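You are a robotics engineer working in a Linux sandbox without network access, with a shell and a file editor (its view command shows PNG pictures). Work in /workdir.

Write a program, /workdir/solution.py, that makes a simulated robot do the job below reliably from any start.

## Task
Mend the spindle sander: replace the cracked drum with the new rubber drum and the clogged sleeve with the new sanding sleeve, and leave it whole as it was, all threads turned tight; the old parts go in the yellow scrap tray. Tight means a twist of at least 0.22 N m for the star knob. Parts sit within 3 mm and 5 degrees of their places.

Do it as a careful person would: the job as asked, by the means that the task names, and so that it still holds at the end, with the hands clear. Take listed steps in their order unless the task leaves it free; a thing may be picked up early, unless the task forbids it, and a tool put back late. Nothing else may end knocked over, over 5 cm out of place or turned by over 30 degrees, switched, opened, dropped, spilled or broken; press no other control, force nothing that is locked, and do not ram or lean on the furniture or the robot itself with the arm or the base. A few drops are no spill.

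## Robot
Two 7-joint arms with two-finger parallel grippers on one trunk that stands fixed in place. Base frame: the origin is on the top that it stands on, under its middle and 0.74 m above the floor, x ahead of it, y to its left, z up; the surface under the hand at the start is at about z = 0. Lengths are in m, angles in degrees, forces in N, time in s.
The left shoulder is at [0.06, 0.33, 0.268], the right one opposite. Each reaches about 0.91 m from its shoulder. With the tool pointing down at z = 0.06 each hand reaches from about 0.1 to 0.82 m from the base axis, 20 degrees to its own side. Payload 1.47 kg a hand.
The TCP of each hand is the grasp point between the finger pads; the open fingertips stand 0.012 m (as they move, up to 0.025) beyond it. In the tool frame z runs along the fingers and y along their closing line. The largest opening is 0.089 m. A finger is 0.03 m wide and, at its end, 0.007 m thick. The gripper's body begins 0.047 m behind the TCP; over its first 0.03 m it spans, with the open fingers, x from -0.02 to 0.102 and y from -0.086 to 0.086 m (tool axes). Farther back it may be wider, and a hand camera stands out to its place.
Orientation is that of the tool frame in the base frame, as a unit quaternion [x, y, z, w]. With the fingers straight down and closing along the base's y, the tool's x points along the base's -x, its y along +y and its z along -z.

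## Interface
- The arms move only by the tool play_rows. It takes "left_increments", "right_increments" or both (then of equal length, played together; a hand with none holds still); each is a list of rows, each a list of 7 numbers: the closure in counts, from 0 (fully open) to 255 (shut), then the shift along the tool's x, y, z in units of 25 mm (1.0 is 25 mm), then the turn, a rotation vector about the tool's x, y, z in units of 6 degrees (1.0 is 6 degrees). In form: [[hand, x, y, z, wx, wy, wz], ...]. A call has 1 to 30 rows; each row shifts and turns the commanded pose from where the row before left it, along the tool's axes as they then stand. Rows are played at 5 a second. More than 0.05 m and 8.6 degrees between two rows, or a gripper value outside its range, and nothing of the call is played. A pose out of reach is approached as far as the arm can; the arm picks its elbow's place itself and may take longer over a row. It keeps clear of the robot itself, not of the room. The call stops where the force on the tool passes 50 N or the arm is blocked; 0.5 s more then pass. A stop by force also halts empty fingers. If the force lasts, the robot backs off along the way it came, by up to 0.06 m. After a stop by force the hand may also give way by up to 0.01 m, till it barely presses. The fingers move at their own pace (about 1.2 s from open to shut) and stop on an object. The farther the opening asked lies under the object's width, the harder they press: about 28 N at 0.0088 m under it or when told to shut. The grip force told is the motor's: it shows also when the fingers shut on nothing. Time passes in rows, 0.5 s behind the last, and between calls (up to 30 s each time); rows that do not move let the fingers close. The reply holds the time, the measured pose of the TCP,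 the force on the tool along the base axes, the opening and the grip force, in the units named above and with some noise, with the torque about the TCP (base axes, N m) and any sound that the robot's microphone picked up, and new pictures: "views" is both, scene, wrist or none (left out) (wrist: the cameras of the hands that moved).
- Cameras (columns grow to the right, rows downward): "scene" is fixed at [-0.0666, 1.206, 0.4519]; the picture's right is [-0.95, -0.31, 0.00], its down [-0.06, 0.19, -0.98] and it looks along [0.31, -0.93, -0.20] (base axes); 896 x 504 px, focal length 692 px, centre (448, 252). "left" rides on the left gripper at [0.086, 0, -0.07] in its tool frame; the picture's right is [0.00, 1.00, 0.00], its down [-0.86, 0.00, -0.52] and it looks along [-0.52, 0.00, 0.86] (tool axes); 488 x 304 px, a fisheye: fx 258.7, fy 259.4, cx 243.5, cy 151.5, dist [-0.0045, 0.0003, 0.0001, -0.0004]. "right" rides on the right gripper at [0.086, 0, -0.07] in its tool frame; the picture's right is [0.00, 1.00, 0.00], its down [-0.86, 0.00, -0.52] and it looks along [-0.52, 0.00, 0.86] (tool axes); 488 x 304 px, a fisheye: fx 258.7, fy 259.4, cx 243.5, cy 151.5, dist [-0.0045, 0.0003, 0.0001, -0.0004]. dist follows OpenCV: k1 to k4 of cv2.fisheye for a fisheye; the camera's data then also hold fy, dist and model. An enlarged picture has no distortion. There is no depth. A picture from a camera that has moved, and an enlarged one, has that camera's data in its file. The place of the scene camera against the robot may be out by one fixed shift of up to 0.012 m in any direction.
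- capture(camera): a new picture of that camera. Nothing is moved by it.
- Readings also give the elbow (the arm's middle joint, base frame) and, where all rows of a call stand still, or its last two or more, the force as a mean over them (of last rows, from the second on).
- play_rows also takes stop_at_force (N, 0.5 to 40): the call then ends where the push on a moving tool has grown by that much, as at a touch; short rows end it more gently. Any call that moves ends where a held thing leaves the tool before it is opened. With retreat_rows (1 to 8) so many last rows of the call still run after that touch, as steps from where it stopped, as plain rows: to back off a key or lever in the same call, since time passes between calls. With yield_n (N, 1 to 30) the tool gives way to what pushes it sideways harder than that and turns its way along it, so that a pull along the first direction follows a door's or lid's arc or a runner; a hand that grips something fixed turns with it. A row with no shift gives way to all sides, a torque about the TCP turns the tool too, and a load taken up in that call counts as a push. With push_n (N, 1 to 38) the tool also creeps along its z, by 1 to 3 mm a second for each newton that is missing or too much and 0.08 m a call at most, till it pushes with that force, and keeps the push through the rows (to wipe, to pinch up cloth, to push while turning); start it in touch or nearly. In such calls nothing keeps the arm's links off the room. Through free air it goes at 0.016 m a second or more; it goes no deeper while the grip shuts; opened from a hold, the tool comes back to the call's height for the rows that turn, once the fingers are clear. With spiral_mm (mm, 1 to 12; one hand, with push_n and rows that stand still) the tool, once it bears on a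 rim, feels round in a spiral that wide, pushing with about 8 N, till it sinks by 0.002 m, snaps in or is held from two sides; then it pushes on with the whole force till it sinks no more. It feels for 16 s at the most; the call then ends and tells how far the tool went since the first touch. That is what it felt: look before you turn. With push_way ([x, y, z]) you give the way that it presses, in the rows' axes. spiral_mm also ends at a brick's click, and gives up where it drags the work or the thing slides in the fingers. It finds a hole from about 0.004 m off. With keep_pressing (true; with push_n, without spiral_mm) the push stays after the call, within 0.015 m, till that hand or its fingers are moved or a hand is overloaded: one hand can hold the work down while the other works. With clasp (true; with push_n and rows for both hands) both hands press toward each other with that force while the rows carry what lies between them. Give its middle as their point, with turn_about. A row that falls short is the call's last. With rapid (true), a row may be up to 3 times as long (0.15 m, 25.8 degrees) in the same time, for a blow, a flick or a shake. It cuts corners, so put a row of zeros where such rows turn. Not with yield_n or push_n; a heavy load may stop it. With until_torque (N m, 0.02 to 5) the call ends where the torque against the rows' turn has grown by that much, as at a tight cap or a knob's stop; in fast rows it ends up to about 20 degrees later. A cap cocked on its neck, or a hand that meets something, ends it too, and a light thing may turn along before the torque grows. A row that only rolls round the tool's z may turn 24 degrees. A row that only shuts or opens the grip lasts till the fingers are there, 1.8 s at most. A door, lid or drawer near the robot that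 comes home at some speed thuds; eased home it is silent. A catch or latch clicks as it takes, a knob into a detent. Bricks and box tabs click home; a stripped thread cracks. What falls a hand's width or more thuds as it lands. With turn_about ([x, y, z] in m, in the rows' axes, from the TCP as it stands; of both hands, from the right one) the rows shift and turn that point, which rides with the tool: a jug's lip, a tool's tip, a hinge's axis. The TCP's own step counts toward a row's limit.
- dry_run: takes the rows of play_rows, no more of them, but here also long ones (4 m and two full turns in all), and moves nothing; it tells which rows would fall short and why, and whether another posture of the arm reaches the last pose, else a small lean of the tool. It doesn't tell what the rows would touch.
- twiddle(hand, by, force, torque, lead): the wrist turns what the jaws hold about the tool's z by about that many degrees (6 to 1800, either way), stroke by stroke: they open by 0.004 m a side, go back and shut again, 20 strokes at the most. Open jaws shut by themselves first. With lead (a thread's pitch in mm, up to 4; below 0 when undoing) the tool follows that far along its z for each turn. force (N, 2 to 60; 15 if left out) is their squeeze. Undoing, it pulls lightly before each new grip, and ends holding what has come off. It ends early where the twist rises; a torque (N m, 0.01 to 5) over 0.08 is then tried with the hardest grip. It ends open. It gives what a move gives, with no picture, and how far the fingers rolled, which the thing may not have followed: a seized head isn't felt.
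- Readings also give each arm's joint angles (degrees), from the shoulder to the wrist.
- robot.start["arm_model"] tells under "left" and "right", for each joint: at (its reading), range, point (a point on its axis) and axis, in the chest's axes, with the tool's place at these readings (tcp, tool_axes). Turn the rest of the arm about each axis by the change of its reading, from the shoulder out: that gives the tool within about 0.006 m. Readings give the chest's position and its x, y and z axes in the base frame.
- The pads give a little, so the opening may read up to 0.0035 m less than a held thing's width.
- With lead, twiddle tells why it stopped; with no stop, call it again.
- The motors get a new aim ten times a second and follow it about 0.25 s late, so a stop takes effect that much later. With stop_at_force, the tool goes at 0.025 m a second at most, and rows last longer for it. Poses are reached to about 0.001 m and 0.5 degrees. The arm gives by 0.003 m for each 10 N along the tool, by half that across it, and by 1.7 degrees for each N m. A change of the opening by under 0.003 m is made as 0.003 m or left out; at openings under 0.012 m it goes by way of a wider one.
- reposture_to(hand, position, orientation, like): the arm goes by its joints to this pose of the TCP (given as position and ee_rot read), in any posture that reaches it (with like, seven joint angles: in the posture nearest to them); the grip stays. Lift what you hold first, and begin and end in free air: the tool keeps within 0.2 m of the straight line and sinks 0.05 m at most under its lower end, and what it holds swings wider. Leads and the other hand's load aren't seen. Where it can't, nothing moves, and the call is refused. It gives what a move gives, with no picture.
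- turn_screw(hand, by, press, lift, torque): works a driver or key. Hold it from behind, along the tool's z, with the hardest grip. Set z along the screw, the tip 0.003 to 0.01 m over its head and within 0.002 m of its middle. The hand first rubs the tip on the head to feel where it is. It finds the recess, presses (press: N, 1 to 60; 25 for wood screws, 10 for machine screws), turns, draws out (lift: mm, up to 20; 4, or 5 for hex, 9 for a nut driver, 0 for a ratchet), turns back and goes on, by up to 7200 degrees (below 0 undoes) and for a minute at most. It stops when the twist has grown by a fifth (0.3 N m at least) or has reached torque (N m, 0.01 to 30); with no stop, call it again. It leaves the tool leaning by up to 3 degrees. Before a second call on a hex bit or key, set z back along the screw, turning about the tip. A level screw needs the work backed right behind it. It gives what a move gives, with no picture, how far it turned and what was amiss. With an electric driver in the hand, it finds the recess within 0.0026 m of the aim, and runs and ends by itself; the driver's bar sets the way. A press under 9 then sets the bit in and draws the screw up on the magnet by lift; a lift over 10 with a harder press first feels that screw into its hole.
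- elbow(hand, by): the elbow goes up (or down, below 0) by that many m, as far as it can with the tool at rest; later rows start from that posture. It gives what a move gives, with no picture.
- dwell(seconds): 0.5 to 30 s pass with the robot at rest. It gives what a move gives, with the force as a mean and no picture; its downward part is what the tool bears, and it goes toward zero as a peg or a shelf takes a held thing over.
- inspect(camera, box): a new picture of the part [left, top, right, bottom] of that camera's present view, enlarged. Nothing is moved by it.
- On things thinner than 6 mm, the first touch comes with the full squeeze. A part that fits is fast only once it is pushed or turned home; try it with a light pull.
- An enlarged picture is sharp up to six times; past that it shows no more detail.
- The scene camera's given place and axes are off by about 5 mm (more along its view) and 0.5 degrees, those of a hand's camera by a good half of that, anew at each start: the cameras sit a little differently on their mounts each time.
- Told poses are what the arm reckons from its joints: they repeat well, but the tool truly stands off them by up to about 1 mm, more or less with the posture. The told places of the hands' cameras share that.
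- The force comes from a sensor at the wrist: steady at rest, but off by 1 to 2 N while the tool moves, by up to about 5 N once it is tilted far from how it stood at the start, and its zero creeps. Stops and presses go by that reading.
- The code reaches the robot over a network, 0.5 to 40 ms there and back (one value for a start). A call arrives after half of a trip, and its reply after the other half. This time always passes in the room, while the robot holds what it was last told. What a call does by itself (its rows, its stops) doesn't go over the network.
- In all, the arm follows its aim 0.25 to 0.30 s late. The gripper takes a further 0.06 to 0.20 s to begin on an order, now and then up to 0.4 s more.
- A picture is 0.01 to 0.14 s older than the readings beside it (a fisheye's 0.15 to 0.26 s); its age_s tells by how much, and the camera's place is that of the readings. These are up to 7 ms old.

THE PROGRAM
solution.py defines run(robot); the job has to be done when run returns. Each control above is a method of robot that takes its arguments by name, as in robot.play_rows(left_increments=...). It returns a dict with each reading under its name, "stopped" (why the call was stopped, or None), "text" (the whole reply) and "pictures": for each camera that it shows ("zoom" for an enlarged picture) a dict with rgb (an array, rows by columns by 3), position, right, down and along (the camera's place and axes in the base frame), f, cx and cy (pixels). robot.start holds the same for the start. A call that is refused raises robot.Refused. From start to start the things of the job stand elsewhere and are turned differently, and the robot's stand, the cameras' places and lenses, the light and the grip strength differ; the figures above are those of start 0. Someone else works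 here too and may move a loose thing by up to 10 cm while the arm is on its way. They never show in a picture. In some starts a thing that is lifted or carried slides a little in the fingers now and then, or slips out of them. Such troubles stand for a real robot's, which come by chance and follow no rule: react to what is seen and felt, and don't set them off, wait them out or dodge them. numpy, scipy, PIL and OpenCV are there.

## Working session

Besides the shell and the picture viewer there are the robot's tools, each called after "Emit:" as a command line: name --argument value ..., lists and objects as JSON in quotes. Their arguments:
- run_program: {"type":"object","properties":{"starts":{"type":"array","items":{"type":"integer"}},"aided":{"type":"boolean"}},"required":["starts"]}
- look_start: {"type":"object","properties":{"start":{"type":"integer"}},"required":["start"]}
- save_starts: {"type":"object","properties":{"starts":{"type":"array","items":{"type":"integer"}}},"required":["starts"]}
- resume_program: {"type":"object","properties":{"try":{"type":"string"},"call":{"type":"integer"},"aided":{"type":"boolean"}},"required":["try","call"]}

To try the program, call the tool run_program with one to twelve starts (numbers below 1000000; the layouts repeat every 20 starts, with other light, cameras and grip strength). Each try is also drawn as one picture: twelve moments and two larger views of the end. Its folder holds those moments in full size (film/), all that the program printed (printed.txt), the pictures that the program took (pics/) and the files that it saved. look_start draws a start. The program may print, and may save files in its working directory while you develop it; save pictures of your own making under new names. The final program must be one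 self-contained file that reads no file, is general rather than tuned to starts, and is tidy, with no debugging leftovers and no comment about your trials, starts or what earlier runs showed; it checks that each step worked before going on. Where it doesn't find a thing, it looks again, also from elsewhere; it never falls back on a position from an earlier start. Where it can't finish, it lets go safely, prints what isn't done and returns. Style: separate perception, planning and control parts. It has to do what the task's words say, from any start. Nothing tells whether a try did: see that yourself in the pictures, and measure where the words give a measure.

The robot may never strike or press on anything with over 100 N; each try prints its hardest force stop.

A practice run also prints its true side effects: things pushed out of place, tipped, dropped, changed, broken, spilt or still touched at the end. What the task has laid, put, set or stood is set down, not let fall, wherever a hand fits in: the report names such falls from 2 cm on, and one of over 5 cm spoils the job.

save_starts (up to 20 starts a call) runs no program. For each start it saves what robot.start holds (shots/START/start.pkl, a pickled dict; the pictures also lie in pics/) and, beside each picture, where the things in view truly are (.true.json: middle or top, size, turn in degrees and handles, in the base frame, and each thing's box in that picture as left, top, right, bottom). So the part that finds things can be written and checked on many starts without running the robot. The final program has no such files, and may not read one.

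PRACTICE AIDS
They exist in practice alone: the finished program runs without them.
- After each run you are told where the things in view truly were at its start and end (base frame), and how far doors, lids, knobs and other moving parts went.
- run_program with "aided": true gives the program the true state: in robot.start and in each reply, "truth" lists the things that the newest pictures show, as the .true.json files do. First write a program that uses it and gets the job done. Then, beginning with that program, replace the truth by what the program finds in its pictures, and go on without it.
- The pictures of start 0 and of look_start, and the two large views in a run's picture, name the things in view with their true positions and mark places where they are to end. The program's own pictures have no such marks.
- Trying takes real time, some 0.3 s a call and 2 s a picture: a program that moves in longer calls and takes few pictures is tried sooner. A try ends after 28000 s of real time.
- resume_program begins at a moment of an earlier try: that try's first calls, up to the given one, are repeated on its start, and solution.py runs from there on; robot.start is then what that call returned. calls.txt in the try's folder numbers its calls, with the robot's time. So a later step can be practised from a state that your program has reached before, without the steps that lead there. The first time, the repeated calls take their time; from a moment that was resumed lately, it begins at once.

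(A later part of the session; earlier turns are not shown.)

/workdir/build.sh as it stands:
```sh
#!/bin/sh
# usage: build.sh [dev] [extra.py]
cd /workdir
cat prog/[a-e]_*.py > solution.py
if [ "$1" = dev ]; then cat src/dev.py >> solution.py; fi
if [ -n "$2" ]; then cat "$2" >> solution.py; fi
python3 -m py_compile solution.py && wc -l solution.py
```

```bash
cd /workdir && sed -n 1,290p prog/e_job.py
```

```text
# ======================================================================================
# The job
# ======================================================================================

TIGHT = 0.4  # N m; well over the 0.22 asked for
ATTEMPTS = 10  # for each part's way from one place to the next


class Job:
    def __init__(self, robot):
        self.scene = Scene()
        self.setbacks = (Trouble, robot.Refused)
        self.hands = {side: Hand(robot, side) for side in ARM_BASES}
        self.hand = self.hands["right"]  # the one at work
        self.parked = None  # the side of the other one, once it is out of the way
        self.last_seen = {}  # where each part was, to begin a search there
        self.ruled_out = []  # places where the part at hand seemed to be, but could not be taken
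        self.tight = True

    # ---------------------------------------------------------------- getting about

    def use(self, side):
        """Put one hand to work, with the other out of its way."""
        other = other_side(side)
        if self.parked != other:
            self.parked = None
            for name, stance in ((other, parking(other)), (side, lookouts(side)[0])):
                self.hand = self.hands[name]
                self.hand.swing_to(stance)
            self.parked = other

    def route(self, goal):
        hand = self.hand
        return self.scene.route(hand.side, hand.aim, goal, hand_points(hand.asked, hand.held))

    def travel(self, goal):
        self.hand.move(*self.route(goal))

    def first_in_reach(self, stances, down=0.0):
        """The first of the stances that the arm can reach from above, with a little to spare."""
        for stance in stances[:60]:
            inward = spin(easy_yaw(self.hand.side, stance.tcp)).apply([0.006, 0, -down])
            if self.hand.reaches(self.route(raised(stance, 0.03)) + [stance, Stance(stance.tcp + inward, stance.rot)]):
                return stance
        return None

    # ---------------------------------------------------------------- looking

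    def look(self):
        view = self.hand.look()
        self.scene.relief.carve(view)
        return view

    def views_from_above(self):
        """Wide pictures from one lookout after another, by the hand at work and then by the other."""
        for side in sorted(self.hands, key=lambda side: self.hands[side] is not self.hand):
            self.use(side)
            self.hand.grip(FULL_OPENING)
            for stance in lookouts(side):
                way = [Stance(at(self.hand.aim.tcp, stance.tcp[2]), self.hand.aim.rot), stance]
                if self.hand.reaches(way):
                    self.hand.move(*way)
                    yield self.look()

    def views_over(self, place, height):
        """Wide pictures of a place from one side after another."""
        hand = self.hand
        if not hand.held:
            hand.grip(FULL_OPENING)
        for stance in self.scene.overlooks(hand.side, place, height, hand_points(hand.asked, hand.held)):
            if hand.reaches(self.route(stance)):
                self.travel(stance)
                yield self.look()

    def locate(self, views):
        """Find the sander and the tray, adding pictures from above to the given ones."""
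        scene = self.scene
        for count, view in enumerate(self.views_from_above(), 1):
            views.append(view)
            spindle, tray = find_ring(views), find_tray(views)
            if count >= 2 and spindle is not None and tray is not None:
                break
        else:
            raise Trouble("the sander or the tray is nowhere to be seen")
        scene.table, scene.tray = find_table(views, spindle), tray
        if scene.spindle is None or apart(spindle, scene.spindle) > 0.008:
            scene.move_spindle(spindle)
            for hand in self.hands.values():
                hand.spindle = None

    def survey(self):
        scene, views = self.scene, [hand.first_view() for hand in self.hands.values()]
        for view in views:
            scene.relief.carve(view)
        self.locate(views)
        for part in (OLD_DRUM, OLD_SLEEVE, WASHER, KNOB):
            scene.poses[part] = upright(at(scene.spindle, part.seat))
        for part in NEW_PARTS:
            scene.poses[part] = self.spot(part, self.look(), standing_only=True) or self.search(part)
        return True

    def calibrate(self):
        """Look at the red ring from several sides, for the camera's mount and the spindle's exact place."""
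        hand, scene = self.hand, self.scene
        hand.grip(FULL_OPENING)
        (low, high), views = twist_range(hand.side, scene.spindle, 180), []
        for z, twist in ((0.33, low), (0.33, high), (0.25, high), (0.25, (low + high) / 2), (0.25, low)):
            self.travel(twisted(hand.side, at(scene.spindle, z), twist))
            views.append(hand.zoom(at(scene.spindle, TABLE_Z), RING_RADIUS + 0.02))
            if z > 0.3:
                self.look()
        result = calibrate_on_ring(views, scene.spindle)
        if result is None:
            self.locate([])
            raise Trouble("the spindle's ring could not be measured")
        hand.mount, hand.spindle = result

    def examine(self, part, pose, off):
        """Fit a part to an enlarged picture of where it should be. Returns the picture and the pose."""
        view = self.hand.zoom(pose.centre, np.hypot(part.radius, part.half) + 0.008 + off)
        if self.scene.on_spindle(pose):
            return view, refine_on_spindle(view, part, pose, self.hand.spindle is not None)
        view.cover(self.scene.bodies(part), nearer_than=np.linalg.norm(pose.centre - view.eye) + 0.02)
        return view, refine_resting(view, part, pose, off)

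    def confirm(self, part, expected, off=0.004):
        """Look closely at where a part should be, and note where it is. Raises if it isn't there."""
        self.scene.poses.pop(part, None)
        self.last_seen[part] = expected.centre
        view, pose = self.examine(part, expected, off)
        if match_of(view, part, pose) < SURE:
            raise Trouble("the %s is not where it was expected" % part.name)
        self.scene.poses[part] = pose
        return pose

    def spot(self, part, view, standing_only=False):
        """The pose in which a part shows in the wide picture just taken, or None.

        A less usual pose has to be clearly more like the picture than a usual one.
        """
        scene, best, bar = self.scene, None, SURE
        on_spindle = suggest_on_spindle(view, part, scene.spindle)
        view.cover(scene.bodies(part))
        kinds = [suggest_poses(view, part, scene.supports(0.004), fallen=False)]
        if not standing_only:
            kinds += [suggest_poses(view, part, scene.supports(0.005), fallen=True), on_spindle]
        for guesses in kinds:
            guesses = [pose for pose in guesses if all(apart(pose.centre, place) > 0.015 for place in self.ruled_out)]
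            fits = [self.examine(part, guess, 0.002) for guess in guesses[:3]]
            quality, pose = max(((likeness(close, part, pose), pose) for close, pose in fits),
                                key=lambda fit: fit[0], default=(0.0, None))
            if quality > bar:
                best, bar = pose, quality + 0.06
        return best

    def search(self, part):
        """Look for a part round where it last was, then all over the bench, and go close to be sure of it."""
        nearby = self.views_over(self.last_seen[part], 0.22) if part in self.last_seen else []
        for view in chain(nearby, self.views_from_above()):
            pose = self.spot(part, view)
            if pose:
                close_view = next(self.views_over(pose.centre, 0.15), None)
                again = self.spot(part, close_view) if close_view else pose
                if again and apart(again.centre, pose.centre) < 0.03:
                    return again
        self.ruled_out.clear()
        self.locate([])
        raise Trouble("the %s is nowhere to be seen" % part.name)

    def check_hold(self):
        """Make sure that the part is still in the fingers."""
        hand = self.hand
        if not hand.grips():
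            part, hand.held = hand.held.part, None
            self.last_seen[part] = hand.stance.tcp
            raise Trouble("the %s has left the fingers" % part.name)

    def look_at_load(self, *also):
        """Measure how the part sits in the fingers now. Returns the picture."""
        hand = self.hand
        self.check_hold()
        part, pose = hand.held.part, out_of_tool(hand.held.pose, hand.stance)
        view = hand.zoom(ends_of(part, pose) + list(also), 0.04 if also else 0.03)
        pose, quality = refine_held(view, part, pose)
        if quality > SURE:
            hand.held = Held(part, into_tool(pose, hand.stance))
        return view

    def find_tray_again(self):
        trays = (find_tray([view]) for view in self.views_over(self.scene.tray.centre, 0.33))
        self.scene.tray = next(filter(None, trays), self.scene.tray)

    def check_tray(self):
        """Make sure that the tray is still under the hand."""
        tray, quality = fit_box([self.look()], "yellow", TRAY_RIM_Z, self.scene.tray, 0.015, 8.0)
        if quality < 0.25 or apart(tray.centre, self.scene.tray.centre) > 0.012:
            self.find_tray_again()
            raise Trouble("the tray has been moved")

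    # ---------------------------------------------------------------- taking and putting

    def choose_grasp(self, part):
        """Put a hand to work that can take the part, and return the stance for it."""
        scene, place = self.scene, self.scene.poses[part].centre
        if not within(scene.table, place):
            sides = sorted(self.hands, key=lambda side: apart(place, ARM_BASES[side]))
        elif part in NEW_PARTS:
            sides = sorted(self.hands, key=lambda side: self.hands[side] is not self.hand)
        else:
            sides = ["right", "left"]
        for side in sides:
            self.use(side)
            if self.hand.spindle is None:
                self.calibrate()
            scene.move_spindle(self.hand.spindle)
            self.hand.grip(open_width(part))
            stances = scene.grasps(side, part)
            close_in = [stance for stance in stances if wrist_gap(side, stance) < FOLDED_GAP]
            stance = self.first_in_reach([stance for stance in stances if wrist_gap(side, stance) >= FOLDED_GAP])
            if close_in and not stance:
                self.hand.swing_to(Stance(at(close_in[0].tcp, SWING_Z), close_in[0].rot), flipped=True)
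                stance = self.first_in_reach(close_in)
            if stance:
                return stance
        self.ruled_out.append(scene.poses.pop(part).centre)
        raise Trouble("no hand can get at the %s" % part.name)

    def reach_round(self, part):
        """Bring open fingers round a part, looking at it again on the way down. Returns its pose."""
        stance = self.choose_grasp(part)
        hand, scene = self.hand, self.scene
        planned = pose = scene.poses[part]
        rise = stance.tcp[2] - scene.grasp(part, pose, stance.rot).tcp[2]
        for gap, off in ((0.05, 0.006), (0.012, 0.002)):
            top = max(top_of(part, pose), STUD_TOP_Z * scene.on_spindle(pose))
            hover = Stance(at(stance.tcp, top + gap + 0.027), stance.rot)
            if pose is planned:
                self.travel(hover)
            else:
                hand.move(hover, step=0.015)
            pose = self.confirm(part, pose, off)
            if apart(pose.centre, planned.centre) > 0.015:
                raise Trouble("the %s has been moved" % part.name)
            stance = raised(scene.grasp(part, pose, aligned(stance.rot, part, pose)), rise)
        hand.move(Stance(at(stance.tcp, hover.tcp[2]), stance.rot))
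        del scene.poses[part]
        if not hand.ease(stance, force=4) and hand.stance.tcp[2] > stance.tcp[2] + 0.002:
            raise Trouble("the fingers did not get down round the %s (%s)" % (part.name, hand.hitch))
        return pose

    def close_on(self, part, pose):
        """Close the fingers and check by their opening what they hold."""
        hand = self.hand
        hand.grip(part.width - part.squeeze)
        by_hub, by_flange = hand.grips(part.width), hand.grips(2 * part.radius)
        if not (by_hub or by_flange):
            self.ruled_out.append(pose.centre)
            raise Trouble("the fingers did not close on the %s" % part.name)
        if by_hub != by_flange and by_flange != (tilt_of(part, pose) > 90) and not self.scene.on_spindle(pose):
            self.scene.poses[part] = Pose(pose.centre, pose.frame * [1, -1, -1])
            raise Trouble("the %s lies the other way up" % part.name)
        in_tool = into_tool(pose, hand.stance)
        hand.held = Held(part, Pose(in_tool.centre * [1, 0, 1], in_tool.frame))

    def lift(self):
        """Raise the held part off its support, or right off the spindle. Returns whether it came free."""
        hand = self.hand
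        pose = out_of_tool(hand.held.pose, hand.aim)
        to_top = STUD_TOP_Z + 0.008 + hand.held.part.half - pose.centre[2] if self.scene.on_spindle(pose) else 0.0
        came_free = hand.ease(raised(hand.aim, max(to_top, 0.01)), force=15, step=0.005)
        self.check_hold()
        return came_free

    def take(self, part):
        pose = self.reach_round(part)
        if part is KNOB and self.scene.on_spindle(pose):
            self.unscrew(pose)
        else:
            self.close_on(part, pose)
        if not self.lift():
            raise Trouble("the %s does not come free" % part.name)
        self.hand.unflip()

    def let_go(self):
        """Open, rise clear and see that the part stands where it was put."""
        hand = self.hand
        part, pose = hand.held.part, out_of_tool(hand.held.pose, hand.stance)
        hand.grip(hand.opening + 0.018)
        hand.held, self.last_seen[part] = None, pose.centre
        hand.move(raised(hand.aim, 0.06), step=0.012)
```

```bash
cd /workdir && sed -n 290,540p prog/e_job.py; cat src/dev.py; cat troubles.py
```

```text
        hand.move(raised(hand.aim, 0.06), step=0.012)
        if tilt_of(part, pose) < 25:
            height = pose.centre[2] if self.scene.on_spindle(pose) else self.scene.floor(pose.centre) + part.half
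            self.confirm(part, upright(at(pose.centre, height), bearing_of(pose.frame[:, 0])))

    def set_down(self, box, floor_z):
        """Stand the held part on a free spot of the sander's table or of the tray."""
        hand, held = self.hand, self.hand.held
        stance = self.first_in_reach(self.scene.set_downs(hand.side, held, box, floor_z), 0.005)
        if stance is None:
            raise Trouble("there is no spot for the %s" % held.part.name)
        spot = out_of_tool(held.pose, stance).centre
        self.travel(raised(stance, 0.06 if box is self.scene.tray else 0.025))
        self.look_at_load()
        if box is self.scene.tray:
            self.check_tray()
        lean = lean_of(stance.rot) + wrap(righting_lean(hand.held) - righting_lean(held), 180)
        stance = stance_over(hand.held, downward(yaw_of(stance.rot), lean), spot, floor_z)
        hand.move(Stance(at(stance.tcp, hand.aim.tcp[2]), stance.rot))
        if hand.ease(raised(stance, 0.006), force=4, step=0.005):
            hand.ease(raised(stance, -0.012), force=3, step=0.002)
        self.check_hold()
        if hand.stance.tcp[2] > stance.tcp[2] + 0.012:
            raise Trouble("something is in the way under the %s" % held.part.name)
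        self.let_go()

    def line_up(self, twist):
        """Hold the part upright just over the stud, by what the camera shows of both."""
        hand, scene = self.hand, self.scene
        part = hand.held.part
        way_down = STUD_TOP_Z + 0.01 - part.seat + part.half
        stance = self.first_in_reach(scene.fittings(hand.side, hand.held, twist), way_down)
        if stance is None:
            raise Trouble("the %s cannot be brought over the spindle" % part.name)
        self.travel(raised(stance, 0.012))
        for _ in range(4):
            view = self.look_at_load(at(scene.spindle, TABLE_Z))
            place = ring_middle(view, hand.spindle)
            rot = downward(yaw_of(stance.rot), righting_lean(hand.held))
            stance = stance_over(hand.held, rot, hand.spindle if place is None else place, STUD_TOP_Z + 0.008)
            error = max(apart(stance.tcp, hand.aim.tcp) / 0.001, abs(lean_of(rot) - lean_of(hand.aim.rot)))
            hand.move(stance, step=0.01)
            if error < 1.5:
                break

    def lower_on(self, height, force):
        """Lower the held part along the spindle till it rests with its centre at a height."""
        hand = self.hand

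        def left_to_go():
            return out_of_tool(hand.held.pose, hand.stance).centre[2] - height

        for attempt in range(3):
            if attempt:
                hand.feel_in(8)
                self.check_hold()
            if left_to_go() < 0.008 or hand.ease(raised(hand.aim, 0.006 - left_to_go()), force=force):
                hand.ease(raised(hand.aim, -0.004 - left_to_go()), force=4, step=0.002)
            self.check_hold()
            if left_to_go() > 0.002:
                self.look_at_load()
            if left_to_go() < 0.002:
                return
        raise Trouble("the %s does not go down the spindle" % hand.held.part.name)

    def slide_on(self):
        part = self.hand.held.part
        self.line_up(0.0)
        self.lower_on(part.seat, 8 if part.reversible else 4)
        self.let_go()

    # ---------------------------------------------------------------- the star knob

    def regrip_knob(self, height, twist):
        """Open, wind the wrist to the start of a stroke and take the knob again."""
        hand = self.hand
        hand.grip(KNOB.width + 0.012)
        hand.roll(twist_of(hand.side, hand.aim) - twist)
        hand.move(twisted(hand.side, at(hand.spindle, height + KNOB.reach), twist))
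        hand.grip(KNOB.width - KNOB.squeeze)
        if not hand.grips(KNOB.width):
            raise Trouble("the fingers found no knob to turn")

    def unscrew(self, pose):
        """Turn the knob off stroke by stroke; it ends free in the fingers."""
        hand, height = self.hand, pose.centre[2]
        self.tight = False
        for start, end in strokes(hand.side, hand.spindle, pose, 1):
            self.regrip_knob(height, start)
            if not hand.roll(start - end):
                raise Trouble("the star knob could not be turned (%s)" % hand.hitch)
            rise = THREAD_PITCH * (end - start) / 360
            hand.ease(raised(hand.aim, rise), force=15)
            height = min(height + rise, KNOB_LOOSE_Z)
            if not hand.holds_fast():
                pose = upright(hand.aim.tcp - KNOB.reach * UP, yaw_of(hand.aim.rot))
                hand.held = Held(KNOB, into_tool(pose, hand.aim))
                return
        raise Trouble("the star knob does not come off")

    def start_thread(self):
        """Turn the held knob about the stud and make sure that the thread has caught it."""
        hand, start = self.hand, self.hand.aim
        pivot, turn = at(hand.spindle, 0.0), twist_range(hand.side, hand.spindle)[0] - twist_of(hand.side, start)
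        hand.ease(*[Stance(pivot + spin(angle).apply(start.tcp - pivot) + (angle / 360 * THREAD_PITCH - 0.0003) * UP,
                           spin(angle) * start.rot) for angle in np.linspace(0, turn, 16)], force=15)
        self.check_hold()
        if not hand.holds_fast():
            raise Trouble("the star knob has not caught its thread")

    def run_down(self):
        """Screw the knob down from where it sits on the stud, and tighten it."""
        pose = self.reach_round(KNOB)
        hand, height = self.hand, pose.centre[2]
        for start, end in strokes(hand.side, hand.spindle, pose, -1):
            self.regrip_knob(height, start)
            height = max(height - THREAD_PITCH * (start - end) / 360, KNOB.seat)
            if not hand.roll(start - end, until_torque=0.1):
                self.tight = any(hand.tighten(TIGHT) for _ in range(4))
                break
        hand.grip(open_width(KNOB))
        hand.move(Stance(at(hand.spindle, hand.aim.tcp[2] + 0.05), hand.aim.rot), step=0.012)
        self.confirm(KNOB, upright(at(hand.spindle, KNOB.seat)))

    def screw_on(self):
        self.line_up(MAX_TWIST)
        self.lower_on(KNOB_LOOSE_Z, 4)
        self.start_thread()
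        self.let_go()
        self.run_down()

    # ---------------------------------------------------------------- the whole

    def back_out(self):
        """Rise clear after a step that failed, and stand any held part on the sander's table."""
        hand = self.hand
        if not hand.held:
            hand.grip(max(hand.asked, hand.opening + 0.016))
            clear = raised(hand.aim, np.clip(0.4 - hand.aim.tcp[2], 0.001, 0.05))
            if not hand.ease(clear, force=15, step=0.005):
                middle = np.mean(twist_range(hand.side, clear.tcp))
                hand.roll(np.clip(twist_of(hand.side, clear) - middle, -24, 24), stop_at_force=8)
                hand.ease(Stance(clear.tcp, hand.aim.rot), force=15, step=0.005)
            hand.unflip()
        elif self.lift():
            self.set_down(self.scene.table, TABLE_Z)
        else:
            self.let_go()

    def recover(self):
        """Get the hand empty and clear. As a last resort, its load is lowered where it is."""
        for _ in range(3):
            try:
                return self.back_out()
            except self.setbacks as trouble:
                print("Backing out:", trouble)
                self.scene.variety += 1
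        hand = self.hand
        if hand.held:
            hand.ease(Stance(at(hand.aim.tcp, 0.02), hand.aim.rot), force=4)
            self.last_seen[hand.held.part], hand.held = hand.stance.tcp, None
        self.back_out()

    def persist(self, attempt):
        """Repeat an attempt till it finds its work done."""
        self.scene.variety, self.ruled_out = 0, []
        for _ in range(ATTEMPTS):
            try:
                if attempt():
                    return
            except self.setbacks as trouble:
                print("Trying again:", trouble)
                self.scene.variety += 1
                self.recover()
        raise Trouble("%d attempts were not enough" % ATTEMPTS)

    def bring(self, part, is_there, put, sides=("left", "right")):
        """Take a part and put it, till it is seen to be there.

        A part that has fallen over, or that the wrong hand had to fetch, is first stood on the table.
        """
        def attempt():
            if part not in self.scene.poses:
                self.scene.poses[part] = self.search(part)
            if is_there(self.scene.poses[part]):
                return True
            self.take(part)
            if abs(righting_lean(self.hand.held)) > MAX_LEAN or self.hand.side not in sides:
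                self.set_down(self.scene.table, TABLE_Z)
            else:
                put()
            return False

        self.persist(attempt)

    def lay_aside(self, part):
        scene = self.scene
        self.bring(part, lambda pose: not scene.on_spindle(pose), lambda: self.set_down(scene.table, TABLE_Z))

    def scrap(self, part):
        scene = self.scene
        self.bring(part, scene.in_tray, lambda: self.set_down(scene.tray, TRAY_FLOOR_Z), ["right"])

    def mount(self, part):
        self.bring(part, lambda pose: self.scene.is_seated(part, pose), self.slide_on)

    def fasten(self):
        self.bring(KNOB, lambda pose: self.tight and self.scene.is_seated(KNOB, pose), self.screw_on)

    def review_scrap(self):
        """Look into the tray once more, and put back an old part that isn't there."""
        self.use("right")
        self.find_tray_again()
        for part in OLD_PARTS:
            view, pose = self.examine(part, self.scene.poses[part], 0.003)
            if match_of(view, part, pose) < SURE:
                del self.scene.poses[part]
        for part in OLD_PARTS:
            self.scrap(part)

    def steps(self):
        return [("find the sander, the tray and the new parts", lambda: self.persist(self.survey)),
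                ("take off the star knob", lambda: self.lay_aside(KNOB)),
                ("take off the clamp washer", lambda: self.lay_aside(WASHER)),
                ("put the clogged sleeve in the tray", lambda: self.scrap(OLD_SLEEVE)),
                ("put the cracked drum in the tray", lambda: self.scrap(OLD_DRUM)),
                ("fit the new rubber drum", lambda: self.mount(NEW_DRUM)),
                ("fit the new sanding sleeve", lambda: self.mount(NEW_SLEEVE)),
                ("refit the clamp washer", lambda: self.mount(WASHER)),
                ("screw the star knob on tight", self.fasten),
                ("see that both old parts are in the tray", self.review_scrap)]


def run(robot):
    job = Job(robot)
    steps = job.steps()
    try:
        while steps:
            steps[0][1]()
            print("Done:", steps.pop(0)[0])
    except job.setbacks as trouble:
        print("Giving up:", trouble)
        print("Not done:", "; ".join(name for name, _ in steps))


# ---------------------------------------------------------------- development wrapper
import pickle as _pk
class _Spy:
    def __init__(s, robot):
        s._r = robot; s.start = robot.start; s.Refused = robot.Refused; s.n = 0; s.log = []; s.truth = {}; s.tag = ''
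        s._shown = {}
        s._keep('start', {}, robot.start)
    def _keep(s, name, kw, rep):
        for t in rep.get('truth', []):
            if 'centre' in t: s.truth[t['name']] = t
        d = {k: v for k, v in rep.items() if k not in ('pictures', 'text')}
        if rep.get('pictures'):
            d['pictures'] = {c: {**{k: v for k, v in p.items() if k != 'rgb'}, 'png': cv2.imencode('.png', p['rgb'])[1]} for c, p in rep['pictures'].items()}
        s.log.append((s.n, name, kw, s.tag, d, {k: dict(v) for k, v in s.truth.items()}))
    def __getattr__(s, name):
        f = getattr(s._r, name)
        def call(**kw):
            rep = f(**kw); s.n += 1; s._keep(name, kw, rep)
            side = kw.get('hand') or ('left' if 'left_increments' in kw else 'right' if 'right_increments' in kw else None)
            ex = {k: v for k, v in rep.items() if not k.startswith(('left_', 'right_', 'chest', 'text', 'pictures', 'time_s', 'stopped', 'truth', 'every row')) and 'joints allow' not in k}
            opt = {k: v for k, v in kw.items() if not k.endswith('increments') and k not in ('hand', 'position', 'orientation', 'like')}
            if name == 'dry_run':
                if ex: _log('  #%d dry %s' % (s.n, str(ex)[:150]))
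            elif side:
                R = Rotation.from_quat(rep[side + '_ee_rot']).as_matrix()
                _log('  #%d %s %s %s t%.0f p%s yaw%.0f F%s M%s o%.4f g%.0f J%s %s %s' % (s.n, side[0], name[:7], opt or '', rep['time_s'], rep[side + '_position'], np.degrees(np.arctan2(-R[0, 1], R[1, 1])), rep[side + '_contact_force'], rep[side + '_moment'], rep[side + '_opening'], rep[side + '_grasp_force'], [int(j) for j in rep[side + '_joint angles']], (rep['stopped'] or '')[:110], ex or ''))
                for t in rep.get('truth', []):
                    if 'centre' not in t or 'board' in t['name']: continue
                    key = (tuple(t['centre']), t['tilt'])
                    if t['name'] in s._shown and s._shown[t['name']] != key:
                        _log('        T %s %s yaw %s tilt %s  in tool %s' % (t['name'], t['centre'], t['yaw'], t['tilt'], np.round(1000 * R.T @ (np.array(t['centre']) - rep[side + '_position']), 1)))
                    s._shown[t['name']] = key
            else:
                _log('  #%d %s %s %s' % (s.n, name, s.tag, opt))
            return rep
        return call
_lines = []
def _log(t): _lines.append(t)
_print = print
def print(*a):
    t = ' '.join(str(x) for x in a); _lines.append(t); _print(t)
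_run = run
def run(robot):
    spy = _Spy(robot)
    try: _run(spy)
    finally:
        open('log.txt', 'w').write('\n'.join(_lines) + '\n')
        _pk.dump(spy.log, open('log.pkl', 'wb'))
"""List what the world did in runs: moves of loose things, slides and slips in the fingers."""
import sys, pickle, glob, numpy as np
from scipy.spatial.transform import Rotation
for path in sorted(sum((glob.glob('/workdir/runs/%s*/log.pkl' % a) for a in sys.argv[1:]), [])):
    L = pickle.load(open(path, 'rb')); out = []; last = {}; intool = {}; state = None
    for n, name, kw, tag, d, tr in L:
        if 'left_position' in d: state = d
        if d.get('stopped') and 'left the tool' in d['stopped']: out.append('#%d SLIP' % n)
        if d.get('heard'): out.append('#%d heard %s' % (n, d['heard']))
        for t in d.get('truth', []):
            if 'centre' not in t or 'board' in t['name']: continue
            c = np.array(t['centre']); k = t['name']; holder = None
            for side in ('left', 'right'):
                R = Rotation.from_quat(state[side + '_ee_rot']); loc = R.inv().apply(c - state[side + '_position'])
                if state[side + '_grasp_force'] > 3 and np.linalg.norm(loc) < 0.045 and abs(loc[1]) < 0.005: holder = side; break
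            if holder and not (np.linalg.norm(c[:2] - last.get('S', c)[:2]) < 0.003 and c[2] < 0.2):
                if k in intool and (np.abs(loc - intool[k][0]).max() > 0.0025 or abs(t['tilt'] - intool[k][1]) > 3):
                    out.append('#%d slide %s %s tilt %s->%s' % (n, k, np.round(1000 * (loc - intool[k][0]), 1), intool[k][1], t['tilt']))
                intool[k] = (loc, t['tilt'])
            elif not holder:
                if k in last and not last[k][1] and np.linalg.norm(c - last[k][0]) > 0.004:
                    out.append('#%d moved %s %s -> %s tilt %s' % (n, k, last[k][0].tolist(), c.tolist(), t['tilt']))
                intool.pop(k, None)
            if k == 'star knob': last.setdefault('S', c)
            last[k] = (c, holder)
    print(path.split('/')[-2], '; '.join(out))
```

```bash
cd /workdir && ./build.sh dev && ls runs | tail -30
```

```text
1655 solution.py
013_start9
014_start0
015_start21
015_start22
015_start23
015_start25
015_start29
015_start32
015_start34
015_start37
015_start38
015_start46
015_start47
015_start50
016_start10
017_start30
017_start32
017_start37
017_start47
017_start54
018_start37
019_start37
020_start37
020_start61
020_start62
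020_start63
020_start64
020_start65
020_start66
020_start68
```

Emit:
run_program --starts '[64,65,68,70,72,74,77,69,71,73,75,76]' --aided true

```text
start 64: the program ran to its end; ended at 542 s after 350 calls; force stops 0; side effects: none; picture: runs/021_start64/film.png
truly, at the start (base frame, m): new rubber drum middle [0.447, 0.276, 0.03], turned 65.0 degrees; new sanding sleeve middle [0.32, 0.392, 0.03], turned 124.0 degrees; clamp washer middle [0.265, 0.13, 0.17], turned -90.0 degrees; star knob middle [0.265, 0.13, 0.189], turned -90.0 degrees; clogged sleeve middle [0.265, 0.13, 0.134], turned -90.0 degrees; yellow scrap tray top [0.27, -0.125, 0.004], turned -90.0 degrees; leaflet middle [0.604, -0.041, 0.133], turned -92.0 degrees; spindle sander middle [0.27, 0.13, 0.093], turned -90.0 degrees; oil can middle [0.63, 0.57, 0.093], turned -70.0 degrees; yellow scrap tray middle [0.27, -0.125, 0.018], turned -90.0 degrees
truly, at the end (base frame, m): new rubber drum middle [0.266, 0.13, 0.134], turned 28.0 degrees; new sanding sleeve middle [0.266, 0.13, 0.134], turned 64.0 degrees; clamp washer middle [0.265, 0.131, 0.17], turned -90.0 degrees; star knob middle [0.265, 0.13, 0.189], turned 112.0 degrees; cracked drum middle [0.233, -0.17, 0.034], turned -114.0 degrees; clogged sleeve middle [0.3, -0.101, 0.034], turned -112.0 degrees; yellow scrap tray top [0.27, -0.125, 0.004], turned -90.0 degrees; yellow scrap tray middle [0.27, -0.125, 0.018], turned -90.0 degrees; spindle sander middle [0.27, 0.13, 0.093], turned -90.0 degrees; leaflet middle [0.604, -0.041, 0.133], turned -92.0 degrees
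Done: find the sander, the tray and the new parts
Done: take off the star knob
Done: take off the clamp washer
Done: put the clogged sleeve in the tray
Done: put the cracked drum in the tray
Done: fit the new rubber drum
Done: fit the new sanding sleeve
Done: refit the clamp washer
Done: screw the star knob on tight
Done: see that both old parts are in the tray

start 65: the program ran to its end; ended at 614 s after 384 calls; force stops 0; side effects: none; picture: runs/021_start65/film.png
truly, at the start (base frame, m): new rubber drum middle [0.292, 0.209, 0.03], turned -128.0 degrees; new sanding sleeve middle [0.182, 0.276, 0.03], turned 88.0 degrees; clamp washer middle [0.265, 0.03, 0.17], turned -90.0 degrees; star knob middle [0.265, 0.03, 0.189], turned -90.0 degrees; clogged sleeve middle [0.265, 0.03, 0.134], turned -90.0 degrees; yellow scrap tray top [0.27, -0.225, 0.004], turned -90.0 degrees; leaflet middle [0.545, -0.123, 0.133], turned -101.0 degrees
truly, at the end (base frame, m): new rubber drum middle [0.265, 0.03, 0.134], turned 106.0 degrees; new sanding sleeve middle [0.264, 0.03, 0.134], turned 17.0 degrees; clamp washer middle [0.265, 0.031, 0.17], turned -84.0 degrees; star knob middle [0.265, 0.03, 0.189], turned 105.0 degrees; cracked drum middle [0.308, -0.274, 0.034], turned -168.0 degrees; clogged sleeve middle [0.272, -0.202, 0.034], turned -125.0 degrees; yellow scrap tray top [0.27, -0.225, 0.004], turned -90.0 degrees; yellow scrap tray middle [0.27, -0.225, 0.018], turned -90.0 degrees; spindle sander middle [0.27, 0.03, 0.093], turned -90.0 degrees; leaflet middle [0.545, -0.123, 0.133], turned -101.0 degrees
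Done: find the sander, the tray and the new parts
Done: take off the star knob
Done: take off the clamp washer
Done: put the clogged sleeve in the tray
Trying again: the cracked drum has left the fingers
Done: put the cracked drum in the tray
Done: fit the new rubber drum
Done: fit the new sanding sleeve
Done: refit the clamp washer
Done: screw the star knob on tight
Done: see that both old parts are in the tray

start 68: the program ran to its end; ended at 545 s after 347 calls; force stops 0; side effects: none; picture: runs/021_start68/film.png
truly, at the start (base frame, m): new rubber drum middle [0.236, 0.158, 0.03], turned -131.0 degrees; new sanding sleeve middle [0.21, 0.236, 0.03], turned -150.0 degrees; clamp washer middle [0.265, -0.07, 0.17], turned -90.0 degrees; star knob middle [0.265, -0.07, 0.189], turned -90.0 degrees; clogged sleeve middle [0.265, -0.07, 0.134], turned -90.0 degrees; yellow scrap tray top [0.27, -0.325, 0.004], turned -90.0 degrees; spindle sander middle [0.27, -0.07, 0.093], turned -90.0 degrees; leaflet middle [0.504, -0.242, 0.133], turned -85.0 degrees
truly, at the end (base frame, m): new rubber drum middle [0.265, -0.07, 0.134], turned -150.0 degrees; new sanding sleeve middle [0.266, -0.07, 0.134], turned 179.0 degrees; clamp washer middle [0.265, -0.07, 0.17], turned -92.0 degrees; star knob middle [0.265, -0.07, 0.189], turned 95.0 degrees; cracked drum middle [0.303, -0.3, 0.034], turned -135.0 degrees; clogged sleeve middle [0.3, -0.371, 0.034], turned -152.0 degrees; yellow scrap tray top [0.271, -0.325, 0.004], turned -90.0 degrees; yellow scrap tray middle [0.271, -0.325, 0.018], turned -90.0 degrees; leaflet middle [0.504, -0.242, 0.133], turned -85.0 degrees; spindle sander middle [0.27, -0.07, 0.093], turned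 -90.0 degrees
Done: find the sander, the tray and the new parts
Done: take off the star knob
Done: take off the clamp washer
Done: put the clogged sleeve in the tray
Done: put the cracked drum in the tray
Done: fit the new rubber drum
Done: fit the new sanding sleeve
Done: refit the clamp washer
Done: screw the star knob on tight
Done: see that both old parts are in the tray

start 70: the program ran to its end; ended at 646 s after 456 calls; force stops 0; side effects: none; picture: runs/021_start70/film.png
truly, at the start (base frame, m): new rubber drum middle [0.363, 0.388, 0.03], turned -111.0 degrees; new sanding sleeve middle [0.275, 0.362, 0.03], turned -60.0 degrees; clamp washer middle [0.215, 0.13, 0.17], turned -90.0 degrees; star knob middle [0.215, 0.13, 0.189], turned -90.0 degrees; clogged sleeve middle [0.215, 0.13, 0.134], turned -90.0 degrees; yellow scrap tray top [0.22, -0.125, 0.004], turned -90.0 degrees; leaflet middle [0.505, -0.103, 0.133], turned -91.0 degrees; spindle sander middle [0.22, 0.13, 0.093], turned -90.0 degrees; oil can middle [0.58, 0.571, 0.093], turned -70.0 degrees
truly, at the end (base frame, m): new rubber drum middle [0.215, 0.13, 0.134], turned -175.0 degrees; new sanding sleeve middle [0.216, 0.129, 0.134], turned -120.0 degrees; clamp washer middle [0.215, 0.13, 0.17], turned -98.0 degrees; star knob middle [0.215, 0.13, 0.189], turned -103.0 degrees; cracked drum middle [0.257, -0.075, 0.034], turned 130.0 degrees; clogged sleeve middle [0.221, -0.146, 0.034], turned -114.0 degrees; yellow scrap tray top [0.22, -0.125, 0.004], turned -90.0 degrees; yellow scrap tray middle [0.22, -0.125, 0.018], turned -90.0 degrees; leaflet middle [0.505, -0.103, 0.133], turned -91.0 degrees; spindle sander middle [0.22, 0.13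, 0.093], turned -90.0 degrees
Done: find the sander, the tray and the new parts
Done: take off the star knob
Done: take off the clamp washer
Done: put the clogged sleeve in the tray
Done: put the cracked drum in the tray
Done: fit the new rubber drum
Done: fit the new sanding sleeve
Done: refit the clamp washer
Done: screw the star knob on tight
Done: see that both old parts are in the tray

start 72: the program ran to its end; ended at 554 s after 349 calls; force stops 0; side effects: none; picture: runs/021_start72/film.png
truly, at the start (base frame, m): new rubber drum middle [0.166, 0.243, 0.03], turned -37.0 degrees; new sanding sleeve middle [0.276, 0.211, 0.03], turned -132.0 degrees; clamp washer middle [0.265, 0.03, 0.17], turned -90.0 degrees; star knob middle [0.265, 0.03, 0.189], turned -90.0 degrees; clogged sleeve middle [0.265, 0.03, 0.134], turned -90.0 degrees; yellow scrap tray top [0.27, -0.225, 0.004], turned -90.0 degrees; leaflet middle [0.568, -0.195, 0.133], turned -93.0 degrees; spindle sander middle [0.27, 0.03, 0.093], turned -90.0 degrees
truly, at the end (base frame, m): new rubber drum middle [0.265, 0.03, 0.134], turned -70.0 degrees; new sanding sleeve middle [0.265, 0.03, 0.134], turned 97.0 degrees; clamp washer middle [0.266, 0.03, 0.17], turned -89.0 degrees; star knob middle [0.265, 0.03, 0.189], turned 109.0 degrees; cracked drum middle [0.273, -0.204, 0.034], turned -120.0 degrees; clogged sleeve middle [0.304, -0.274, 0.034], turned -138.0 degrees; yellow scrap tray top [0.27, -0.225, 0.004], turned -90.0 degrees; yellow scrap tray middle [0.27, -0.225, 0.018], turned -90.0 degrees; spindle sander middle [0.27, 0.03, 0.093], turned -90.0 degrees; leaflet middle [0.568, -0.195, 0.133], turned -93.0 degrees
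Done: find the sander, the tray and the new parts
Done: take off the star knob
Done: take off the clamp washer
Done: put the clogged sleeve in the tray
Done: put the cracked drum in the tray
Done: fit the new rubber drum
Done: fit the new sanding sleeve
Done: refit the clamp washer
Done: screw the star knob on tight
Done: see that both old parts are in the tray

start 74: the program ran to its end; ended at 574 s after 359 calls; force stops 0; side effects: none; picture: runs/021_start74/film.png
truly, at the start (base frame, m): new rubber drum middle [0.199, 0.302, 0.03], turned 83.0 degrees; new sanding sleeve middle [0.3, 0.279, 0.03], turned -62.0 degrees; clamp washer middle [0.165, 0.08, 0.17], turned -90.0 degrees; star knob middle [0.165, 0.08, 0.189], turned -90.0 degrees; clogged sleeve middle [0.165, 0.08, 0.134], turned -90.0 degrees; yellow scrap tray top [0.17, -0.175, 0.004], turned -90.0 degrees; leaflet middle [0.449, -0.121, 0.133], turned -82.0 degrees; yellow scrap tray middle [0.17, -0.175, 0.018], turned -90.0 degrees; oil can middle [0.53, 0.52, 0.093], turned -70.0 degrees
truly, at the end (base frame, m): new rubber drum middle [0.165, 0.08, 0.134], turned -20.0 degrees; new sanding sleeve middle [0.166, 0.08, 0.134], turned -133.0 degrees; clamp washer middle [0.165, 0.08, 0.17], turned -90.0 degrees; star knob middle [0.165, 0.08, 0.189], turned 121.0 degrees; cracked drum middle [0.144, -0.151, 0.034], turned -130.0 degrees; clogged sleeve middle [0.209, -0.153, 0.034], turned -146.0 degrees; yellow scrap tray top [0.17, -0.175, 0.004], turned -90.0 degrees; yellow scrap tray middle [0.17, -0.175, 0.018], turned -90.0 degrees; leaflet middle [0.449, -0.121, 0.133], turned -82.0 degrees; spindle sander middle [0.17, 0.08, 0.093], turned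 -90.0 degrees
Done: find the sander, the tray and the new parts
Done: take off the star knob
Done: take off the clamp washer
Done: put the clogged sleeve in the tray
Done: put the cracked drum in the tray
Done: fit the new rubber drum
Done: fit the new sanding sleeve
Done: refit the clamp washer
Done: screw the star knob on tight
Done: see that both old parts are in the tray

start 77: the program ran to its end; ended at 544 s after 351 calls; force stops 0; side effects: none; picture: runs/021_start77/film.png
truly, at the start (base frame, m): new rubber drum middle [0.166, 0.236, 0.03], turned 98.0 degrees; new sanding sleeve middle [0.304, 0.265, 0.03], turned -27.0 degrees; clamp washer middle [0.215, 0.03, 0.17], turned -90.0 degrees; star knob middle [0.215, 0.03, 0.189], turned -90.0 degrees; clogged sleeve middle [0.215, 0.03, 0.134], turned -90.0 degrees; yellow scrap tray top [0.22, -0.225, 0.004], turned -90.0 degrees; leaflet middle [0.453, -0.298, 0.133], turned -89.0 degrees; oil can middle [0.58, 0.47, 0.093], turned -70.0 degrees; yellow scrap tray middle [0.22, -0.225, 0.018], turned -90.0 degrees
truly, at the end (base frame, m): new rubber drum middle [0.215, 0.03, 0.134], turned 46.0 degrees; new sanding sleeve middle [0.216, 0.029, 0.134], turned -76.0 degrees; clamp washer middle [0.215, 0.03, 0.17], turned -90.0 degrees; star knob middle [0.215, 0.03, 0.189], turned 113.0 degrees; cracked drum middle [0.25, -0.272, 0.034], turned -140.0 degrees; clogged sleeve middle [0.249, -0.201, 0.034], turned -122.0 degrees; yellow scrap tray top [0.22, -0.225, 0.004], turned -90.0 degrees; yellow scrap tray middle [0.22, -0.225, 0.018], turned -90.0 degrees; leaflet middle [0.453, -0.298, 0.133], turned -89.0 degrees; spindle sander middle [0.22, 0.03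, 0.093], turned -90.0 degrees
Done: find the sander, the tray and the new parts
Done: take off the star knob
Done: take off the clamp washer
Done: put the clogged sleeve in the tray
Done: put the cracked drum in the tray
Done: fit the new rubber drum
Done: fit the new sanding sleeve
Done: refit the clamp washer
Done: screw the star knob on tight
Done: see that both old parts are in the tray

start 69: the program ran to its end; ended at 578 s after 359 calls; force stops 0; side effects: none; picture: runs/021_start69/film.png
truly, at the start (base frame, m): new rubber drum middle [0.082, 0.139, 0.03], turned 166.0 degrees; new sanding sleeve middle [0.262, 0.288, 0.03], turned 128.0 degrees; clamp washer middle [0.265, 0.08, 0.17], turned -90.0 degrees; star knob middle [0.265, 0.08, 0.189], turned -90.0 degrees; clogged sleeve middle [0.265, 0.08, 0.134], turned -90.0 degrees; yellow scrap tray top [0.27, -0.175, 0.004], turned -90.0 degrees; leaflet middle [0.522, -0.082, 0.133], turned -99.0 degrees; spindle sander middle [0.27, 0.08, 0.093], turned -90.0 degrees
truly, at the end (base frame, m): new rubber drum middle [0.265, 0.08, 0.134], turned -84.0 degrees; new sanding sleeve middle [0.266, 0.08, 0.134], turned 44.0 degrees; clamp washer middle [0.265, 0.08, 0.17], turned -89.0 degrees; star knob middle [0.265, 0.08, 0.189], turned -135.0 degrees; cracked drum middle [0.286, -0.225, 0.034], turned -129.0 degrees; clogged sleeve middle [0.237, -0.154, 0.034], turned -109.0 degrees; yellow scrap tray top [0.27, -0.175, 0.004], turned -90.0 degrees; yellow scrap tray middle [0.27, -0.175, 0.018], turned -90.0 degrees; leaflet middle [0.522, -0.082, 0.133], turned -99.0 degrees; spindle sander middle [0.27, 0.08, 0.093], turned -90.0 degrees
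Done: find the sander, the tray and the new parts
Trying again: the right hand was stopped on its way (right hand out of reach, approached as far as the arm can)
Done: take off the star knob
Done: take off the clamp washer
Done: put the clogged sleeve in the tray
Done: put the cracked drum in the tray
Done: fit the new rubber drum
Done: fit the new sanding sleeve
Done: refit the clamp washer
Done: screw the star knob on tight
Done: see that both old parts are in the tray

start 71: the program ran to its end; ended at 581 s after 377 calls; force stops 0; side effects: none; picture: runs/021_start71/film.png
truly, at the start (base frame, m): new rubber drum middle [0.409, 0.237, 0.03], turned 74.0 degrees; new sanding sleeve middle [0.318, 0.188, 0.03], turned -17.0 degrees; clamp washer middle [0.265, -0.02, 0.17], turned -90.0 degrees; star knob middle [0.265, -0.02, 0.189], turned -90.0 degrees; clogged sleeve middle [0.265, -0.02, 0.134], turned -90.0 degrees; yellow scrap tray top [0.27, -0.275, 0.004], turned -90.0 degrees; spindle sander middle [0.27, -0.02, 0.093], turned -90.0 degrees; leaflet middle [0.535, -0.293, 0.133], turned -82.0 degrees; yellow scrap tray middle [0.27, -0.275, 0.018], turned -90.0 degrees
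truly, at the end (base frame, m): new rubber drum middle [0.265, -0.02, 0.134], turned 19.0 degrees; new sanding sleeve middle [0.265, -0.02, 0.134], turned -38.0 degrees; clamp washer middle [0.265, -0.02, 0.17], turned -72.0 degrees; star knob middle [0.265, -0.02, 0.189], turned 101.0 degrees; cracked drum middle [0.302, -0.321, 0.034], turned -141.0 degrees; clogged sleeve middle [0.286, -0.25, 0.034], turned -124.0 degrees; yellow scrap tray top [0.27, -0.275, 0.004], turned -90.0 degrees; yellow scrap tray middle [0.27, -0.275, 0.018], turned -90.0 degrees; leaflet middle [0.535, -0.293, 0.133], turned -82.0 degrees; spindle sander middle [0.27, -0.02, 0.093], turned -90.0 degrees
Done: find the sander, the tray and the new parts
Done: take off the star knob
Trying again: the right hand was stopped on its way (stopped in row 9 (right hand): the held thing left the tool; the commanded pose is now the measured one)
Backing out: the clamp washer has left the fingers
Done: take off the clamp washer
Done: put the clogged sleeve in the tray
Done: put the cracked drum in the tray
Trying again: the new rubber drum is not where it was expected
Done: fit the new rubber drum
Done: fit the new sanding sleeve
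Done: refit the clamp washer
Done: screw the star knob on tight
Done: see that both old parts are in the tray

start 73: the program ran to its end; ended at 542 s after 347 calls; force stops 0; side effects: none; picture: runs/021_start73/film.png
truly, at the start (base frame, m): new rubber drum middle [0.163, 0.256, 0.03], turned 164.0 degrees; new sanding sleeve middle [0.384, 0.287, 0.03], turned -140.0 degrees; clamp washer middle [0.215, -0.02, 0.17], turned -90.0 degrees; star knob middle [0.215, -0.02, 0.189], turned -90.0 degrees; clogged sleeve middle [0.215, -0.02, 0.134], turned -90.0 degrees; yellow scrap tray top [0.22, -0.275, 0.004], turned -90.0 degrees; leaflet middle [0.501, -0.226, 0.133], turned -89.0 degrees
truly, at the end (base frame, m): new rubber drum middle [0.215, -0.02, 0.134], turned 129.0 degrees; new sanding sleeve middle [0.216, -0.019, 0.134], turned 159.0 degrees; clamp washer middle [0.215, -0.019, 0.17], turned -89.0 degrees; star knob middle [0.215, -0.02, 0.189], turned 103.0 degrees; cracked drum middle [0.254, -0.326, 0.034], turned -153.0 degrees; clogged sleeve middle [0.252, -0.231, 0.034], turned -126.0 degrees; yellow scrap tray top [0.221, -0.275, 0.004], turned -90.0 degrees; yellow scrap tray middle [0.221, -0.275, 0.018], turned -90.0 degrees; leaflet middle [0.501, -0.226, 0.133], turned -89.0 degrees; spindle sander middle [0.22, -0.02, 0.093], turned -90.0 degrees
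Done: find the sander, the tray and the new parts
Done: take off the star knob
Done: take off the clamp washer
Done: put the clogged sleeve in the tray
Done: put the cracked drum in the tray
Done: fit the new rubber drum
Done: fit the new sanding sleeve
Done: refit the clamp washer
Done: screw the star knob on tight
Done: see that both old parts are in the tray

start 75: the program ran to its end; ended at 548 s after 353 calls; force stops 0; side effects: none; picture: runs/021_start75/film.png
truly, at the start (base frame, m): new rubber drum middle [0.414, 0.19, 0.03], turned -108.0 degrees; new sanding sleeve middle [0.329, 0.228, 0.03], turned -12.0 degrees; clamp washer middle [0.265, -0.07, 0.17], turned -90.0 degrees; star knob middle [0.265, -0.07, 0.189], turned -90.0 degrees; clogged sleeve middle [0.265, -0.07, 0.134], turned -90.0 degrees; yellow scrap tray top [0.27, -0.325, 0.004], turned -90.0 degrees; spindle sander middle [0.27, -0.07, 0.093], turned -90.0 degrees; leaflet middle [0.583, -0.209, 0.133], turned -79.0 degrees
truly, at the end (base frame, m): new rubber drum middle [0.265, -0.069, 0.134], turned -148.0 degrees; new sanding sleeve middle [0.265, -0.07, 0.134], turned -54.0 degrees; clamp washer middle [0.265, -0.07, 0.17], turned -91.0 degrees; star knob middle [0.265, -0.07, 0.189], turned 98.0 degrees; cracked drum middle [0.303, -0.273, 0.034], turned 171.0 degrees; clogged sleeve middle [0.3, -0.347, 0.034], turned -146.0 degrees; yellow scrap tray top [0.27, -0.325, 0.004], turned -90.0 degrees; yellow scrap tray middle [0.27, -0.325, 0.018], turned -90.0 degrees; spindle sander middle [0.27, -0.07, 0.093], turned -90.0 degrees; leaflet middle [0.583, -0.209, 0.133], turned -79.0 degrees
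Done: find the sander, the tray and the new parts
Done: take off the star knob
Done: take off the clamp washer
Done: put the clogged sleeve in the tray
Done: put the cracked drum in the tray
Done: fit the new rubber drum
Done: fit the new sanding sleeve
Done: refit the clamp washer
Done: screw the star knob on tight
Done: see that both old parts are in the tray

start 76: the program ran to its end; ended at 618 s after 409 calls; force stops 0; side effects: none; picture: runs/021_start76/film.png
truly, at the start (base frame, m): new rubber drum middle [0.383, 0.266, 0.03], turned -147.0 degrees; new sanding sleeve middle [0.286, 0.301, 0.03], turned -19.0 degrees; clamp washer middle [0.215, 0.08, 0.17], turned -90.0 degrees; star knob middle [0.215, 0.08, 0.189], turned -90.0 degrees; clogged sleeve middle [0.215, 0.08, 0.134], turned -90.0 degrees; yellow scrap tray top [0.22, -0.175, 0.004], turned -90.0 degrees; oil can middle [0.58, 0.52, 0.093], turned -70.0 degrees; spindle sander middle [0.22, 0.08, 0.093], turned -90.0 degrees
truly, at the end (base frame, m): new rubber drum middle [0.215, 0.08, 0.134], turned 68.0 degrees; new sanding sleeve middle [0.215, 0.08, 0.134], turned -72.0 degrees; clamp washer middle [0.215, 0.08, 0.17], turned -90.0 degrees; star knob middle [0.215, 0.08, 0.189], turned 114.0 degrees; cracked drum middle [0.256, -0.222, 0.034], turned -131.0 degrees; clogged sleeve middle [0.222, -0.151, 0.034], turned -114.0 degrees; yellow scrap tray top [0.22, -0.175, 0.004], turned -90.0 degrees; yellow scrap tray middle [0.22, -0.175, 0.018], turned -90.0 degrees; leaflet middle [0.479, -0.154, 0.133], turned -96.0 degrees; spindle sander middle [0.22, 0.08, 0.093], turned -90.0 degrees
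Done: find the sander, the tray and the new parts
Trying again: the right hand was stopped on its way (right hand out of reach, approached as far as the arm can)
Trying again: the right hand was stopped on its way (right hand out of reach, approached as far as the arm can)
Trying again: the right hand was stopped on its way (right hand out of reach, approached as far as the arm can)
Trying again: the right hand was stopped on its way (right hand out of reach, approached as far as the arm can)
Trying again: the right hand was stopped on its way (right hand out of reach, approached as far as the arm can)
Done: take off the star knob
Done: take off the clamp washer
Done: put the clogged sleeve in the tray
Done: put the cracked drum in the tray
Trying again: the new rubber drum is not where it was expected
Done: fit the new rubber drum
Done: fit the new sanding sleeve
Done: refit the clamp washer
Done: screw the star knob on tight
Done: see that both old parts are in the tray
```

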